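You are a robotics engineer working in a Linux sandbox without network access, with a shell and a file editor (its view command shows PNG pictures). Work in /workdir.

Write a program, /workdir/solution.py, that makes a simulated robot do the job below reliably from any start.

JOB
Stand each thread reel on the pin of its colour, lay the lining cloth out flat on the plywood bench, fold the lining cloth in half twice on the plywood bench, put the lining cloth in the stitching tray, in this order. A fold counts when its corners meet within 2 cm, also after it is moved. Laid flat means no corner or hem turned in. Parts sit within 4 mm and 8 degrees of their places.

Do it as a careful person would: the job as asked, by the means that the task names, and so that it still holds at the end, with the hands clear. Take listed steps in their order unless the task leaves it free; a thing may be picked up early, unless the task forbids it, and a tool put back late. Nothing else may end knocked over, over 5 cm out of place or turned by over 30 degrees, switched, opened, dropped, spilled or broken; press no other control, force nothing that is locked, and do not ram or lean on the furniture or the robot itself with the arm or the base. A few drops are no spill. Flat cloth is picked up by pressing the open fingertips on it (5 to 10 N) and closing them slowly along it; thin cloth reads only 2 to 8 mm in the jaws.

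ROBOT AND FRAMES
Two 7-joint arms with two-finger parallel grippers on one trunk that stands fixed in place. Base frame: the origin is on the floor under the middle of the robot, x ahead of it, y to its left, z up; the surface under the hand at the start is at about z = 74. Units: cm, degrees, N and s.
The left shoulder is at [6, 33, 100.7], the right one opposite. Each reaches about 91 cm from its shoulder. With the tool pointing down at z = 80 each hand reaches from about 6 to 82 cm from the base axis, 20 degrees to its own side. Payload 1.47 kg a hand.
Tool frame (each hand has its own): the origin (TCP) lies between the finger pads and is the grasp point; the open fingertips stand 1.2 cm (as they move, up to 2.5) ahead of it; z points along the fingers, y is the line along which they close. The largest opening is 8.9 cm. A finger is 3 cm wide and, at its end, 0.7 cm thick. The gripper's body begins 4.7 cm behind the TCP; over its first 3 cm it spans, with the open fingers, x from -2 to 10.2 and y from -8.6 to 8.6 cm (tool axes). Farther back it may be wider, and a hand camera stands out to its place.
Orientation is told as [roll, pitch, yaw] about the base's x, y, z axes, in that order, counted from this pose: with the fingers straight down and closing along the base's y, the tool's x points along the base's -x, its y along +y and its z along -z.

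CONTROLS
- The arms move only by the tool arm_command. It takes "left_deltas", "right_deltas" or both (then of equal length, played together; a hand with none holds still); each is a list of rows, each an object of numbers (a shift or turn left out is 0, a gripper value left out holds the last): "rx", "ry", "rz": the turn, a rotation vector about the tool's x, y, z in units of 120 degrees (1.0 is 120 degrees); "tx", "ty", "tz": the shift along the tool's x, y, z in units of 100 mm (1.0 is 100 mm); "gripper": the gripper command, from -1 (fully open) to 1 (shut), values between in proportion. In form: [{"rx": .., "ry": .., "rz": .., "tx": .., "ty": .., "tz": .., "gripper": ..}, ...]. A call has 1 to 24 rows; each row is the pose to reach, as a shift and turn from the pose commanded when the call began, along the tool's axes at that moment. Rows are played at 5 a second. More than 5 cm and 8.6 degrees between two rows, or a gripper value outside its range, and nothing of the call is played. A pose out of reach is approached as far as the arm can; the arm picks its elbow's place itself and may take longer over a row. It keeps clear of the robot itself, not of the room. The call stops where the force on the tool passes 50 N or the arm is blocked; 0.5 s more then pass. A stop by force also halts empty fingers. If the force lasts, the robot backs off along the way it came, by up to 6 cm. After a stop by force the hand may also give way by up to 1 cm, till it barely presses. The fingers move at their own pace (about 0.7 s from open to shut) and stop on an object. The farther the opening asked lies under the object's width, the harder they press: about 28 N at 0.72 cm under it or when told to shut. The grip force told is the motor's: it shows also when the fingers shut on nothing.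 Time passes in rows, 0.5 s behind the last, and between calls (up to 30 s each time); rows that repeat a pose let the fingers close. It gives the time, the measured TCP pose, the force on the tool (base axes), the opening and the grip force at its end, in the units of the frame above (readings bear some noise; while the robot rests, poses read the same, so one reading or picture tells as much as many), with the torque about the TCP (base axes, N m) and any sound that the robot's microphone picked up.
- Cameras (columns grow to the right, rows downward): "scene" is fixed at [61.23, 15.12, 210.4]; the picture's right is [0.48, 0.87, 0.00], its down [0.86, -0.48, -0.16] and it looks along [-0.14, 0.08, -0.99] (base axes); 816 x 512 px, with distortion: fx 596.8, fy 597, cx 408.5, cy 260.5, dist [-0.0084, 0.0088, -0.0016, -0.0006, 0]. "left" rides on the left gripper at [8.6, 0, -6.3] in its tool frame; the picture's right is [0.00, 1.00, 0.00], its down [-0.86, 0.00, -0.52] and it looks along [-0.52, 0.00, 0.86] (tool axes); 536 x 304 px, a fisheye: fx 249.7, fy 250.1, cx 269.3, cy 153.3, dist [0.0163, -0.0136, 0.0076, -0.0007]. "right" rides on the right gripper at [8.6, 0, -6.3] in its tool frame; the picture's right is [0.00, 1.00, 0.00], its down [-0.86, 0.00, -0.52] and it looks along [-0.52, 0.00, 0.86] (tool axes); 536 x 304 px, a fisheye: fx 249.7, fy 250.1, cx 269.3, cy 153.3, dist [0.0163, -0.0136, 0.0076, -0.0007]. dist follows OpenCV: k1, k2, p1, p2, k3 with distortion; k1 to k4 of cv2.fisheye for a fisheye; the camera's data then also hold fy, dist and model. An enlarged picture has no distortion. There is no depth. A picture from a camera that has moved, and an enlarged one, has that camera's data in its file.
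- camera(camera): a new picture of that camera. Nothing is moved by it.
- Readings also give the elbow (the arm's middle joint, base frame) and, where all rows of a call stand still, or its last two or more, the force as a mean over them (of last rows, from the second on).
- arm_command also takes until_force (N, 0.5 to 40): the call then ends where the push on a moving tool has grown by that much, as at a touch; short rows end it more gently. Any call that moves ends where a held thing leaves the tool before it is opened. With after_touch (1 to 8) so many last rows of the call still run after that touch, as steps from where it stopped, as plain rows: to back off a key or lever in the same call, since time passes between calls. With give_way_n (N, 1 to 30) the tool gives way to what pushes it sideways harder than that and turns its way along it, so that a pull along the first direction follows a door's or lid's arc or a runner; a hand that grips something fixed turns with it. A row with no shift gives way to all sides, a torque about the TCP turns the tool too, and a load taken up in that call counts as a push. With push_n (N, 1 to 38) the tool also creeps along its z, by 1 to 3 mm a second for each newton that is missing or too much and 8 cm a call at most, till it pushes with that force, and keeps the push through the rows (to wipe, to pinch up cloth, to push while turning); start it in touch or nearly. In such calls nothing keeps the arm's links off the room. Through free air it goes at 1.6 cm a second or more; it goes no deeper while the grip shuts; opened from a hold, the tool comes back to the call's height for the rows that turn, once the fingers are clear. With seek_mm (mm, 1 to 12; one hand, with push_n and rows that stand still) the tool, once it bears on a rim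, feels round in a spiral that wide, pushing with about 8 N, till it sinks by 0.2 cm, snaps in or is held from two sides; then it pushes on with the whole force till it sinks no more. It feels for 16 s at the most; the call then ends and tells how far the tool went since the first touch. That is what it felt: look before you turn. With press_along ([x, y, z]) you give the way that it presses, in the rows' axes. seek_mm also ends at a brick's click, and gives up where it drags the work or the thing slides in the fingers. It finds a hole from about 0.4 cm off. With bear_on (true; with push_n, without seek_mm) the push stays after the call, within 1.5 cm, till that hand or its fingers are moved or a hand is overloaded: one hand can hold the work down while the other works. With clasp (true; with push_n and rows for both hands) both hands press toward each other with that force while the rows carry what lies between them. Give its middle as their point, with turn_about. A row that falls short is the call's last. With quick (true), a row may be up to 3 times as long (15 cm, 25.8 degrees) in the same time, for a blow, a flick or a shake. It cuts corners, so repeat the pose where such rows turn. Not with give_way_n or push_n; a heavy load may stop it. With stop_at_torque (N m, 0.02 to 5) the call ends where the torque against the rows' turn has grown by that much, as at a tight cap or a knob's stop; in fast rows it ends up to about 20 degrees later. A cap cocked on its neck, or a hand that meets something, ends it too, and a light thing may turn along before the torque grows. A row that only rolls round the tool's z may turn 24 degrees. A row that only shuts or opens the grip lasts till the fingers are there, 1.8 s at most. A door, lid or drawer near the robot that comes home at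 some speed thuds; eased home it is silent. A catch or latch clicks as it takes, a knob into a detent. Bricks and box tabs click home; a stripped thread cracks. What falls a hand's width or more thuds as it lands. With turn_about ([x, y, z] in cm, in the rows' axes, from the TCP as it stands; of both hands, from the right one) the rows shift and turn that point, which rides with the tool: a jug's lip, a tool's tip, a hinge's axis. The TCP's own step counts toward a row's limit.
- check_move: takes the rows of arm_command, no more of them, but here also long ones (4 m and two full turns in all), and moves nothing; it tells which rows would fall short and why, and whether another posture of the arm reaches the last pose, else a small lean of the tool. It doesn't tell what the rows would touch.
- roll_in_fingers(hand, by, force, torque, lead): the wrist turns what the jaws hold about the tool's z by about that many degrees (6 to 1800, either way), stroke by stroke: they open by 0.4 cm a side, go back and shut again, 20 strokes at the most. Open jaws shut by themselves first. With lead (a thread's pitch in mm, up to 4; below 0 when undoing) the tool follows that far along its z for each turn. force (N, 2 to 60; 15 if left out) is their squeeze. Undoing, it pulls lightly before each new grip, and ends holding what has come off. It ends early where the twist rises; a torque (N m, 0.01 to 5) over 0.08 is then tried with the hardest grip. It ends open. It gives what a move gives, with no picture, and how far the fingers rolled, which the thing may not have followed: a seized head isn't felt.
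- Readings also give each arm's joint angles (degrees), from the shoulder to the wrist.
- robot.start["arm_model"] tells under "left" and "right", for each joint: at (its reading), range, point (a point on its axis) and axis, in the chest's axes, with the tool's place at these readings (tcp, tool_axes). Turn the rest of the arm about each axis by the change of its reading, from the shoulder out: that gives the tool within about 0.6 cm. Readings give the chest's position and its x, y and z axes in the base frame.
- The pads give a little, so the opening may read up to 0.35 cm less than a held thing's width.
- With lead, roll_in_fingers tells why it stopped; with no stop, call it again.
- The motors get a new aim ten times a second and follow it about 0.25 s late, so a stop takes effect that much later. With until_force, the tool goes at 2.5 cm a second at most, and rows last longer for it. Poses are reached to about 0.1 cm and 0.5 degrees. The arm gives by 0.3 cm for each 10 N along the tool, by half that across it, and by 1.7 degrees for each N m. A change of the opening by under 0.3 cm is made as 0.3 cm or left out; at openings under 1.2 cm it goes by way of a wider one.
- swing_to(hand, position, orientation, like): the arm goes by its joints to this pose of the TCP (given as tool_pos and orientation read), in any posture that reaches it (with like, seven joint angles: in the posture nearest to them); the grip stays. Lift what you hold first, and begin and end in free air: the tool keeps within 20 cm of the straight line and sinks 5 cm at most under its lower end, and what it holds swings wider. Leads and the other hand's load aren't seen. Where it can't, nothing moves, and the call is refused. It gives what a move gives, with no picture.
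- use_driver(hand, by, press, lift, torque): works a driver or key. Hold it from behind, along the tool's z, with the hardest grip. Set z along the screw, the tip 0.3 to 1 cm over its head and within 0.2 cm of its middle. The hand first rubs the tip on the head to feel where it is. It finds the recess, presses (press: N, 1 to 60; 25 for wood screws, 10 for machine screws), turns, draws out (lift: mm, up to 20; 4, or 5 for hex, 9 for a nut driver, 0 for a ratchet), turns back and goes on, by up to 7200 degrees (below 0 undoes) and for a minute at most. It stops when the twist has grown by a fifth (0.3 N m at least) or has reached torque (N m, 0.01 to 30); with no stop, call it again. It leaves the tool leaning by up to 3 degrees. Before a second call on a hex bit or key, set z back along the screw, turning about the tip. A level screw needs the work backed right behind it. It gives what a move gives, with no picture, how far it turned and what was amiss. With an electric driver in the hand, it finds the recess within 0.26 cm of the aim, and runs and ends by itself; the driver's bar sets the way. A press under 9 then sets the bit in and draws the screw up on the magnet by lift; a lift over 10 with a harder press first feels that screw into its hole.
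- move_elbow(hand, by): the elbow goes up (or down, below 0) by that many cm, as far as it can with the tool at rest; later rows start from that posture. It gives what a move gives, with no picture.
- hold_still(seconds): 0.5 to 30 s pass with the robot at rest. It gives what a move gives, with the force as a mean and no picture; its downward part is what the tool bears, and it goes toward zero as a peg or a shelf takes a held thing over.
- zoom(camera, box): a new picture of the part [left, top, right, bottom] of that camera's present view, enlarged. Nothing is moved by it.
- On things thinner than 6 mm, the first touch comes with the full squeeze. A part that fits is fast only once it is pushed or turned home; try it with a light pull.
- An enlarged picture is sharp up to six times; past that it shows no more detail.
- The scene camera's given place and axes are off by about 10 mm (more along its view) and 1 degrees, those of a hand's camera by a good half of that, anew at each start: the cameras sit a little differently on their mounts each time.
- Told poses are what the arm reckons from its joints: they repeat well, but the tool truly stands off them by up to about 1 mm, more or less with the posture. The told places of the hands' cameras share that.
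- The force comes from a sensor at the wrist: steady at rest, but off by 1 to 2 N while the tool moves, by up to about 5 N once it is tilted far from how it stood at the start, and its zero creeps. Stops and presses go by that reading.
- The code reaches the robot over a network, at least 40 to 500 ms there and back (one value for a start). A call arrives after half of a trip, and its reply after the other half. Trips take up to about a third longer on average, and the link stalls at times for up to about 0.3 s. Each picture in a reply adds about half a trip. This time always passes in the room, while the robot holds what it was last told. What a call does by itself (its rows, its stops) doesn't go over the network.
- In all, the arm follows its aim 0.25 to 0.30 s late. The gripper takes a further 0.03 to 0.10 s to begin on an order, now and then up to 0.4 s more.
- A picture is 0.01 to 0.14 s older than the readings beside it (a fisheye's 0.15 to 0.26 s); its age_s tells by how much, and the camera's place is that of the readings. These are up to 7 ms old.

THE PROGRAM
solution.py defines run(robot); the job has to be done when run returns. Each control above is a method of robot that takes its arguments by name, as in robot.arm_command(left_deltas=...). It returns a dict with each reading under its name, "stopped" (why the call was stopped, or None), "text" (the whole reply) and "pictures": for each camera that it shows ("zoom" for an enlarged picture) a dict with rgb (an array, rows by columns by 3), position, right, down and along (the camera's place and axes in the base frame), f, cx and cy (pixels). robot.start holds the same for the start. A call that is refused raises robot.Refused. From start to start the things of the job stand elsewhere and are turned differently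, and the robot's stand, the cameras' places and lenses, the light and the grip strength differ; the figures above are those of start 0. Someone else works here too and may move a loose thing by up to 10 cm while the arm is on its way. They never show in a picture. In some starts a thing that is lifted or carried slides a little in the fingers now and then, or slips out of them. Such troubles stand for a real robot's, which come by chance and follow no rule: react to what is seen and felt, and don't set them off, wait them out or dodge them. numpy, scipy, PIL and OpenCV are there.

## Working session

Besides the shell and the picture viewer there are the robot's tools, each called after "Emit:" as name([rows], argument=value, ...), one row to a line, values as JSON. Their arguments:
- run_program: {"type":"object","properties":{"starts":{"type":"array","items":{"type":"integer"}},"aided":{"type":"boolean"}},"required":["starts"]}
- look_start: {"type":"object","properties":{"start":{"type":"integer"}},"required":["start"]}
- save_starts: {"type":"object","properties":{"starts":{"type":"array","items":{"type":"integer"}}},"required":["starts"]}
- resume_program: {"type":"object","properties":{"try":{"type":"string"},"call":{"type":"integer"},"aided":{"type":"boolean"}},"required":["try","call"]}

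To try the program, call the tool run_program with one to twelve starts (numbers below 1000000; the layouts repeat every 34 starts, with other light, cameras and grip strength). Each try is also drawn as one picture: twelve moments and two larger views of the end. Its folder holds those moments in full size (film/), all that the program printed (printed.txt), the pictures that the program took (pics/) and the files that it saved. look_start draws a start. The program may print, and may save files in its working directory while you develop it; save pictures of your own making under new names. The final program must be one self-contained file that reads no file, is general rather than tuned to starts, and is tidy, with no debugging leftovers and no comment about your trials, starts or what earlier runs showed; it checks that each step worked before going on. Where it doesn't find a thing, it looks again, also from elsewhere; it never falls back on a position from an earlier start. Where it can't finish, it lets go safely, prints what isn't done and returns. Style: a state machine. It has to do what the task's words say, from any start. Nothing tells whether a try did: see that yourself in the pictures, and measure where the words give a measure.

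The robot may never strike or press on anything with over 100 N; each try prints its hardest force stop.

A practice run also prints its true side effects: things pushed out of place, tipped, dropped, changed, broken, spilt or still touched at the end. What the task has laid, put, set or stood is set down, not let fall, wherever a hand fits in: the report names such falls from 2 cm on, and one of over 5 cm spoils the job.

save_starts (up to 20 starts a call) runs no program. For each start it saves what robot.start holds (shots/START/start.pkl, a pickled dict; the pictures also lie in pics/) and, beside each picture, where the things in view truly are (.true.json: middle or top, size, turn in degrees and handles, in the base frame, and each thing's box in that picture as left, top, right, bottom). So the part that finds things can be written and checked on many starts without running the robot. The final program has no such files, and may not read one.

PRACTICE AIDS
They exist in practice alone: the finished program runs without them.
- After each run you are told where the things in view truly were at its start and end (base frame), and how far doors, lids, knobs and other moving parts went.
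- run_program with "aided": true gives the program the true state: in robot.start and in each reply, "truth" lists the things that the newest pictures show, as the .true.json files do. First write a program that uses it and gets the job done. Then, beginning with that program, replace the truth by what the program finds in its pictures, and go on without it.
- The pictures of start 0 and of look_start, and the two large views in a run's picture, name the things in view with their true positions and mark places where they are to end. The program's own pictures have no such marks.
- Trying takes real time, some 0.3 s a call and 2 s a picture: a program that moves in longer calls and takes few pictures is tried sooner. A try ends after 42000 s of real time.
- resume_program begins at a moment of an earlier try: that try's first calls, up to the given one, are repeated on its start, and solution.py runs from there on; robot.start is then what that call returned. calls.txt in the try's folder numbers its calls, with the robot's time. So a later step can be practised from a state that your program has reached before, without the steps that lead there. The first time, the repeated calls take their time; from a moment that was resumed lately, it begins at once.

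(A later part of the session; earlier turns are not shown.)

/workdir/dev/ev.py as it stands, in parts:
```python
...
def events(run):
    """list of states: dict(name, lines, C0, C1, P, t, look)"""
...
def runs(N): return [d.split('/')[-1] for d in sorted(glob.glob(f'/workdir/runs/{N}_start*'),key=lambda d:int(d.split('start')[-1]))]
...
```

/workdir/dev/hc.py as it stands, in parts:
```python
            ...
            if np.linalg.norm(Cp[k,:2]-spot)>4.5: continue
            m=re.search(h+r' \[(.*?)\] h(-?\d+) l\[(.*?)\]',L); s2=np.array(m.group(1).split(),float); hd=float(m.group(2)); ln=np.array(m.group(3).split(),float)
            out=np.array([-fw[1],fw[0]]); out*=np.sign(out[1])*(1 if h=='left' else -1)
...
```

```bash
cd /workdir/dev && sed -i "s/L); s2=np.array/L)\n            if not m: continue\n            s2=np.array/" hc.py && python hc.py 015
```

```text
137
 3#522  1313>1582 z0 0.5 d0 +4.1 | w1.21 zp -0.1 dp +0.3 | - al1.0 tip+0 | laid f-1.5 o+1.4 z3.7 | f+2.7 o+1.5 z0.0
 8#58    936>1512 z0 0.0 d0 +3.9 | w0.21 zp -0.1 dp +0.4 | - al1.0 tip+0 | laid f+1.2 o+2.0 z0.0 | f+2.6 o+3.1 z0.8
16#58    399>1542 z0 0.0 d0 +2.7 | w1.25 zp -0.1 dp +0.5 | - al1.0 tip+0 | laid f-2.0 o-1.2 z0.5 | f-0.4 o-1.1 z0.0
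20#341   682>1392 z0 0.0 d0 +4.1 | w0.44 zp -0.1 dp +0.5 | - al1.0 tip+0 | laid f-2.1 o-0.4 z0.0 | f+3.5 o+0.6 z2.3
 1#61   1073>1548 z0 0.0 d0 +4.3 | w0.18 zp 0.0 dp +2.3 | - al1.0 tip+0 | laid f+1.2 o+1.2 z0.0 | f+0.9 o+2.1 z0.0
 1#100  1384>1576 z0 0.0 d0 +4.3 | w0.18 zp 0.0 dp -0.1 | - al1.0 tip+0 | laid f-3.8 o+2.5 z3.6 | f+1.1 o+2.5 z0.0
 2#485  1372>1542 z0 0.0 d0 +1.8 | w0.22 zp 0.0 dp -0.1 | - al1.0 tip+0 | laid f-0.0 o+2.3 z0.6 | f+0.5 o+1.7 z0.0
 2#602  1288>1421 z0 0.0 d0 +4.1 | w0.18 zp 0.0 dp -0.1 | - al1.0 tip+0 | laid f-2.0 o+2.1 z2.0 | f+0.7 o+1.7 z0.0
 4#138  1428>1583 z0 0.0 d0 +3.8 | w0.19 zp 0.0 dp -0.0 | - al1.0 tip+15 | laid f-3.9 o+2.3 z3.2 | f+0.7 o+2.5 z0.0
 8#541  1213>1488 z0 0.9 d0 +4.7 | w0.21 zp 0.0 dp +0.8 | - al1.0 tip+0 | laid f-1.1 o-0.7 z1.7 | f+1.2 o-0.7 z0.0
10#358  1291>1556 z0 0.0 d0 +4.1 | w0.19 zp 0.0 dp +0.1 | - al1.0 tip+0 | laid f-3.0 o+1.4 z2.6 | f+1.5 o+0.9 z0.1
16#348  1266>1583 z0 0.0 d0 +4.0 | w0.19 zp 0.0 dp -0.0 | - al1.0 tip+0 | laid f-2.1 o+2.1 z2.0 | f+2.1 o+1.9 z0.4
16#519  1353>1566 z0 0.0 d0 +4.0 | w0.19 zp 0.0 dp +0.1 | - al1.0 tip+0 | laid f-3.6 o+1.8 z3.5 | f+2.9 o+1.8 z0.4
20#208  1063>1586 z0 0.0 d0 +4.3 | w0.21 zp 0.0 dp +0.1 | - al1.0 tip+0 | laid f+0.2 o+2.3 z0.5 | f+3.6 o+2.0 z1.2
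22#61   1020>1598 z0 0.0 d0 +4.5 | w0.20 zp 0.0 dp +0.1 | - al1.0 tip+0 | laid f-0.2 o+2.0 z0.5 | f+2.6 o+2.2 z1.3
 3#209  1283>1468 z0 2.0 d0 +3.3 | w0.20 zp 0.1 dp -0.1 | - al1.0 tip+0 | laid f-3.7 o+3.0 z2.9 | f+1.1 o+3.4 z1.2
 4#498  1333>1490 z0 0.7 d0 +4.0 | w0.19 zp 0.1 dp +0.1 | - al1.0 tip+0 | laid f-7.1 o+2.1 z7.1 | f+2.3 o+1.8 z0.0
10#456  1224>1564 z0 0.5 d0 +4.3 | w0.19 zp 0.1 dp -0.0 | - al1.0 tip+0 | laid f-3.9 o+1.7 z3.3 | f+1.1 o+1.8 z0.0
13#607  1183>1541 z0 0.0 d0 +4.3 | w0.24 zp 0.1 dp +0.1 | - al1.0 tip+0 | laid f-3.0 o+2.5 z2.8 | f+3.0 o+2.5 z0.3
17#456  1109>1388 z0 0.0 d0 +4.3 | w0.18 zp 0.1 dp +0.1 | - al1.0 tip+0 | laid f+0.0 o+1.7 z2.1 | f-1.5 o+1.9 z0.2
 9#63   1098>1598 z0 0.2 d0 +4.1 | w0.20 zp 0.2 dp +0.1 | - al1.0 tip+0 | laid f-0.2 o+2.0 z0.7 | f+2.9 o+2.1 z1.2
10#42    428>1577 z0 0.0 d0 +4.0 | w0.19 zp 0.3 dp -0.2 | - al1.0 tip+0 | laid f-4.3 o+2.0 z4.4 | f+1.2 o+2.2 z0.5
22#61   1020>1598 z0 0.0 d0 +4.1 | w0.20 zp 0.3 dp -0.0 | - al1.0 tip+0 | laid f+0.1 o+2.4 z0.3 | f+2.9 o+2.4 z1.6
 8#72   1512>1560 z0 0.4 d0 +4.2 | w0.21 zp 0.5 dp +0.1 | - al1.0 tip+0 | laid f-1.6 o+2.0 z1.5 | f+3.3 o+2.0 z0.0
 8#171  1340>1580 z0 0.0 d0 +4.3 | w1.05 zp 0.6 dp +0.5 | - al1.0 tip+0 | laid f-3.5 o+2.0 z3.3 | f+2.8 o+1.9 z0.0
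13#607  1183>1541 z0 1.1 d0 +4.0 | w0.20 zp 0.7 dp -0.0 | - al1.0 tip+0 | laid f-3.1 o+2.4 z3.4 | f+2.1 o+2.2 z0.5
 3#409  1380>1568 z0 0.6 d0 +4.3 | w0.20 zp 0.8 dp -0.0 | - al1.0 tip+0 | laid f-4.0 o+1.9 z4.0 | f+2.7 o+1.0 z0.6
 4#284  1365>1417 z0 0.3 d0 +4.2 | w0.19 zp 0.9 dp +0.1 | - al1.0 tip+0 | laid f-1.0 o+1.0 z1.4 | f+1.3 o+0.8 z0.0
 1#100  1384>1576 z0 0.7 d0 +4.4 | w0.18 zp 1.0 dp -0.0 | - al1.0 tip+0 | laid f-3.8 o+0.6 z4.3 | f+2.6 o+1.2 z0.0
22#465   784>1487 z0 0.4 d0 +4.5 | w0.20 zp 1.0 dp +0.0 | - al1.0 tip+0 | laid f-1.9 o+1.3 z2.9 | f-2.6 o+1.6 z0.4
 4#686  1361>1465 z0 0.6 d0 +4.3 | w0.19 zp 1.1 dp +0.9 | - al1.0 tip+0 | laid f-1.1 o+1.9 z1.1 | f+2.6 o+2.0 z0.2
 8#112  1339>1483 z0 0.0 d0 +4.2 | w0.33 zp 1.2 dp +0.0 | - al1.0 tip+0 | laid f-3.9 o+0.4 z4.6 | f-2.1 o+0.9 z1.4
 2#602  1288>1421 z0 1.3 d0 +4.1 | w0.18 zp 1.3 dp -0.0 | - al1.0 tip+0 | laid f-2.0 o+2.7 z3.1 | f+1.1 o+2.7 z0.0
17#362  1257>1507 z0 2.1 d0 +4.6 | w1.29 zp 1.3 dp +0.6 | - al1.0 tip+0 | laid f-1.2 o+0.7 z2.8 | f+2.5 o+0.6 z1.1
 4#92   1360>1455 z0 2.0 d0 +2.7 | w0.19 zp 1.4 dp +0.1 | - al1.0 tip+0 | laid f-6.9 o+2.5 z7.7 | f+2.3 o+2.0 z1.3
22#246  1305>1546 z0 0.6 d0 +5.2 | w0.24 zp 1.5 dp +0.2 | - al1.0 tip+0 | laid f+0.1 o+0.9 z3.4 | f+3.8 o+1.0 z1.3
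10#223  1386>1583 z0 1.1 d0 +3.6 | w0.19 zp 1.6 dp -0.0 | - al1.0 tip+0 | laid f-2.2 o+0.8 z4.2 | f+2.5 o+1.6 z0.7
13#393   880>1437 z0 0.7 d0 +1.6 | w1.47 zp 1.7 dp -0.2 | - al1.0 tip+0 | laid f-1.5 o+2.9 z0.2 | f-3.1 o+2.8 z0.0
13#313  1014>1567 z0 0.0 d0 +4.1 | w1.28 zp 1.9 dp +0.3 | - al1.0 tip+0 | laid f-0.1 o+2.1 z2.5 | f+2.5 o+2.1 z1.0
 4#498  1333>1490 z0 1.8 d0 +3.6 | w0.19 zp 2.0 dp +0.1 | - al1.0 tip+0 | laid f-7.0 o+0.2 z8.3 | f+2.0 o+1.0 z1.0
 8#112  1339>1483 z0 1.0 d0 +4.1 | w0.15 zp 2.2 dp -0.1 | - al1.0 tip+0 | laid f-3.9 o+1.8 z5.6 | f-2.8 o+2.4 z0.1
 2#698  1298>1581 z0 1.6 d0 +3.5 | w1.26 zp 2.4 dp -0.6 | - al1.0 tip+0 | laid f-4.7 o+0.8 z5.9 | f+0.6 o+1.0 z1.8
17#637  1334>1480 z0 2.1 d0 +3.5 | w0.18 zp 2.4 dp +0.0 | - al1.0 tip+0 | laid f-1.0 o+1.2 z3.9 | f-1.2 o+1.7 z1.7
20#354  1392>1502 z0 2.3 d0 +3.5 | w0.21 zp 2.6 dp -0.0 | - al1.0 tip+0 | laid f-2.2 o-1.2 z4.1 | f+3.2 o+0.9 z0.0
 8#58    936>1512 z0 2.8 d0 +1.0 | w0.21 zp 2.8 dp +0.1 | - al1.0 tip+0 | laid f-0.2 o+0.1 z3.6 | f-1.3 o-4.1 z0.1
 2#698  1298>1581 z0 0.6 d0 +4.3 | w1.11 zp 2.9 dp +0.4 | - al1.0 tip-0 | laid f-3.7 o+2.3 z6.1 | f+2.7 o+2.0 z0.1
13#393   880>1437 z0 1.0 d0 +4.1 | w1.23 zp 2.9 dp +0.1 | - al1.0 tip+0 | laid f-0.9 o+1.7 z4.2 | f+3.1 o+2.0 z0.5
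 3#705  1367>1570 z0 2.2 d0 +3.4 | w0.15 zp 3.2 dp +0.0 | - al1.0 tip+0 | laid f-0.9 o+0.6 z4.6 | f+3.3 o+1.6 z1.8
22#144   582>1471 z0 0.8 d0 +4.5 | w0.69 zp 3.2 dp -0.3 | - al1.0 tip+0 | laid f+0.0 o-0.6 z3.9 | f-1.5 o+0.0 z3.2
 8#541  1213>1488 z0 1.2 d0 +4.4 | w0.24 zp 3.3 dp +0.1 | - al1.0 tip+15 | laid f-2.6 o-1.4 z5.7 | f+3.5 o+1.4 z1.6
22#246  1305>1546 z0 0.3 d0 +4.1 | w0.20 zp 4.0 dp +0.0 | - al1.0 tip+0 | laid f+0.0 o+0.7 z4.4 | f+3.6 o+2.2 z0.0
 8#375  1386>1448 z0 0.0 d0 +4.3 | w0.24 zp 0.0 dp +1.1 | - al0.8 tip+0 | laid f-0.4 o+0.7 z0.0 | f+1.2 o+0.3 z0.0
 4#284  1365>1417 z0 0.1 d0 +2.6 | w0.29 zp 1.2 dp -0.1 | - al0.8 tip+0 | laid f+1.1 o-2.0 z2.1 | f+1.0 o-3.5 z0.1
 8#198  1541>1477 z0 0.0 d0 +2.3 | w0.21 zp -0.1 dp +0.1 | T al1.0 tip+0 | laid f-2.8 o+1.9 z0.7 | f-1.2 o+2.1 z0.4
 2#105  1583>1557 z0 0.0 d0 +4.2 | w0.18 zp 0.0 dp -0.0 | T al1.0 tip+0 | laid f-0.0 o+1.7 z1.9 | f+1.8 o+1.6 z0.4
 3#90   1526>1611 z0 0.2 d0 +4.0 | w0.24 zp 0.0 dp +0.1 | T al1.0 tip+0 | laid f-1.0 o+2.1 z3.1 | f+3.1 o+2.5 z1.0
20#418  1531>1568 z0 0.0 d0 +4.0 | w0.21 zp 0.0 dp +0.1 | T al1.0 tip+0 | laid f-2.1 o+1.8 z1.8 | f+1.3 o+2.0 z1.4
 1#470  1586>1580 z0 0.0 d0 +4.0 | w0.18 zp 0.2 dp +0.0 | T al1.0 tip+0 | laid f-4.0 o+2.5 z3.6 | f+2.8 o+2.9 z1.5
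 2#187  1462>1608 z0 0.0 d0 +4.2 | w0.18 zp 0.2 dp +0.0 | T al1.0 tip+0 | laid f-4.1 o+1.9 z3.5 | f+3.6 o+1.9 z1.0
16#208  1557>1602 z0 0.0 d0 +4.1 | w0.19 zp 0.2 dp -0.0 | T al1.0 tip+0 | laid f-1.9 o+2.1 z2.1 | f+2.8 o+1.9 z1.5
 8#198  1541>1477 z0 0.0 d0 +4.2 | w0.21 zp 0.4 dp +0.0 | T al1.0 tip+0 | laid f-1.0 o+2.2 z2.4 | f-2.0 o+2.0 z0.1
10#491  1579>1458 z0 0.0 d0 +4.3 | w0.25 zp 0.4 dp +0.1 | T al1.0 tip+0 | laid f-3.7 o+0.7 z3.7 | f-0.4 o+0.8 z0.1
 3#302  1272>1576 z0 1.1 d0 +4.5 | w0.20 zp 0.6 dp +0.1 | T al1.0 tip+0 | laid f-2.2 o+2.7 z2.0 | f+3.2 o+2.8 z0.6
 4#549  1490>1407 z0 0.5 d0 +4.2 | w0.70 zp 1.1 dp +1.0 | T al1.0 tip+15 | laid f+0.3 o+2.5 z1.3 | f-1.3 o+2.1 z1.3
16#208  1557>1602 z0 0.5 d0 +4.0 | w0.19 zp 1.3 dp +0.0 | T al1.0 tip+0 | laid f-1.9 o+1.9 z5.0 | f+3.3 o+2.8 z0.5
 4#549  1490>1407 z0 1.6 d0 +3.9 | w0.19 zp 1.5 dp +0.0 | T al1.0 tip+0 | laid f+0.0 o+0.0 z1.9 | f+0.3 o-0.4 z0.0
 2#241   747>1482 z0 1.5 d0 +4.2 | w0.18 zp 2.0 dp +0.0 | T al1.0 tip+0 | laid f-1.3 o+0.1 z3.2 | f-3.0 o+0.1 z0.2
 9#376  1572>1483 z0 0.3 d0 +4.1 | w0.15 zp 2.8 dp -0.0 | T al1.0 tip+0 | laid f-0.9 o+0.4 z4.7 | f-0.9 o+2.7 z0.5
 4#239  1466>1454 z0 0.0 d0 +5.1 | w0.19 zp 0.0 dp +1.3 | T al0.8 tip+0 | laid f-2.9 o+0.6 z0.4 | f-2.8 o-2.3 z0.0
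```

```bash
cd /workdir/dev && cat > st.py <<'E'
from ev import *
def way(a): return np.array([np.cos(np.radians(a)),np.sin(np.radians(a))])
R=[]
for r in runs(sys.argv[1]):
    for e in events(r):
        if e['name']!='smooth': continue
        C=e['C0']; cur=None
        for l in e['lines']+['  SPREAD end']:
            if l.startswith('      C '): C=np.array([[float(x) for x in p.split(',')] for p in l.split()[1:5]])
            if l.startswith('  SPREAD'):
                if cur:
                    C0,tip,w,op=cur; d=np.linalg.norm(C0[:,:2]-tip,axis=1); k=d.argmin(); far=d.argmax()
                    R.append((e['P']['step'],d[k],C0[k,2]-74.1,C[k,2]-74.1,-(C[k,:2]-C0[k,:2])@w,-(C[far,:2]-C0[far,:2])@w,op))
                m=re.match(r'  SPREAD \w+ spot \[(.*?)\] in (-?\d+) open ([\d.]+)',l)
                if m: s=np.array(m.group(1).split(),float); w=way(float(m.group(2))); op=float(m.group(3)); cur=(C,s-op*w,w,op)
R=np.array(R)
for s in np.unique(R[:,0]):
    X=R[R[:,0]==s]; print('step',s,len(X),'drag of far corner pct',np.percentile(X[:,5],[25,50,75,90]))
    X=X[X[:,1]<6]
    for name,m in(('z<.05',X[:,2]<.05),('.05-.8',(X[:,2]>=.05)&(X[:,2]<.8)),('>.8',X[:,2]>=.8)):
        Y=X[m]; print('  ',name,len(Y),'dist',np.percentile(Y[:,1],[25,50,75]),'gain',np.percentile(Y[:,4]-Y[:,5],[10,25,50,75,90]),'z0',np.median(Y[:,2]).round(1),'z1',np.percentile(Y[:,3],[25,50,75,90]))
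E
python st.py 015; grep -h -B3 -A1 "^SETBACK.*\(force on\|blocked\)" ../runs/015_start*/log.txt | grep -v "^      C" | cut -c1-210 | head -24
```

```text
step -0.15 186 drag of far corner pct [0.  0.  0.  0.8]
   z<.05 58 dist [1.6 2.3 3.8] gain [-0.5 -0.1  0.1  0.7  1.3] z0 0.0 z1 [0. 0. 0. 0.]
   .05-.8 40 dist [0.9 1.6 3.1] gain [-0.2 -0.   0.2  0.5  1.1] z0 0.4 z1 [0.1 0.3 0.5 0.6]
   >.8 37 dist [1.4 2.4 2.9] gain [-0.1  0.1  0.5  1.   2.4] z0 1.5 z1 [0.9 1.1 1.7 2.2]
step 0.0 201 drag of far corner pct [0.  0.5 1.5 3. ]
   z<.05 72 dist [1.3 2.2 4.1] gain [-0.1  0.2  0.9  1.6  2.3] z0 0.0 z1 [0. 0. 0. 0.]
   .05-.8 29 dist [1.3 2.6 3.9] gain [-0.   0.1  0.8  1.3  2.8] z0 0.4 z1 [0.1 0.3 0.5 0.7]
   >.8 45 dist [1.4 2.4 3.4] gain [0.3 1.1 1.6 2.3 3.4] z0 1.7 z1 [0.6 1.3 1.7 2.1]
  #313 [813.1s real 3012 cpu 46] arm_c  L [34.02 32.94 76.84] h89 l[-0. 16.] w0.55 F[-0.2 -0.1  0. ] R [34.13 -4.28 76.6 ] h-92 l[0. 0.] w0.48 F[0.5 0.3 1.4]
        stopped in row 11 (left hand): the force on the tool passed its limit at 54 N (the readings are from after the stop); the commanded pose is now the measured one
SETBACK stopped in row 11 (left hand): the force on the tool passed its limit at 54 N (the readings are from after the stop); the commanded pose is now the measured one
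STATE recover_cloth
--
  #687 [1790.0s real 5892 cpu 90] arm_c  L [29.65 11.93 76.72] h-38 l[ 5. -4.] w1.78 F[0.4 0.  0.2]
        stopped in row 9 (left hand): the force on the tool passed its limit at 50 N (the readings are from after the stop); the commanded pose is now the measured one
SETBACK stopped in row 9 (left hand): the force on the tool passed its limit at 50 N (the readings are from after the stop); the commanded pose is now the measured one
STATE recover_cloth
--
  #286 [679.8s real 2050 cpu 31] arm_c  L [21.39 22.15 76.17] h76 l[11. 41.] w8.84 F[ 0.1 -0.7 -0.6]
        stopped in row 8 (left hand): the arm was blocked (arm near the robot's body); the commanded pose is now the measured one
SETBACK stopped in row 8 (left hand): the arm was blocked (arm near the robot's body); the commanded pose is now the measured one
STATE recover_cloth
--
  #295 [698.7s real 2131 cpu 31] arm_c  L [20.72 -8.92 75.37] h-225 l[0. 0.] w8.89 F[0.  0.6 0. ]
        stopped in row 8 (left hand): the arm was blocked (arm near the robot's body); the commanded pose is now the measured one
SETBACK stopped in row 8 (left hand): the arm was blocked (arm near the robot's body); the commanded pose is now the measured one
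STATE recover_cloth
--
  #357 [911.8s real 2811 cpu 40] arm_c  L [36.59 39.08 82.54] h34 l[-5. 14.] w0.32 F[-2.1 -1.7 -1.9] R [34.19 -0.24 79.88] h-44 l[-0. -0.] w0.26 F[-1.  -0.4 -0.6]
        stopped in row 21 (left hand): the force on the tool passed its limit at 66 N (the readings are from after the stop); the commanded pose is now the measured one
SETBACK stopped in row 21 (left hand): the force on the tool passed its limit at 66 N (the readings are from after the stop); the commanded pose is now the measured one
STATE recover_cloth
```

```bash
cd /workdir; ls; wc -l src/*.py exp/*.py; cat build.sh
```

```text
__pycache__
build.sh
dev
exp
old
pics
runs
shots
solution.py
src
start0
tmp
    71 src/a_head.py
   222 src/b_arm.py
   276 src/c_body.py
   143 src/d_view.py
   232 src/e_find.py
   140 src/e_outline.py
   240 src/f_world.py
   384 src/g_reels.py
   457 src/h_cloth.py
    40 src/z_main.py
    86 exp/dbg.py
    33 exp/e1.py
    31 exp/e2.py
    98 exp/e3.py
    18 exp/quick.py
     5 exp/reelonly.py
    30 exp/res.py
    12 exp/x1.py
    76 exp/x2.py
    18 exp/x3.py
    24 exp/x4.py
    75 exp/x5.py
  2711 total
#!/bin/bash
cd /workdir; cat src/*.py "$@" > solution.py; python -c "import ast;ast.parse(open('/workdir/solution.py').read())"
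```

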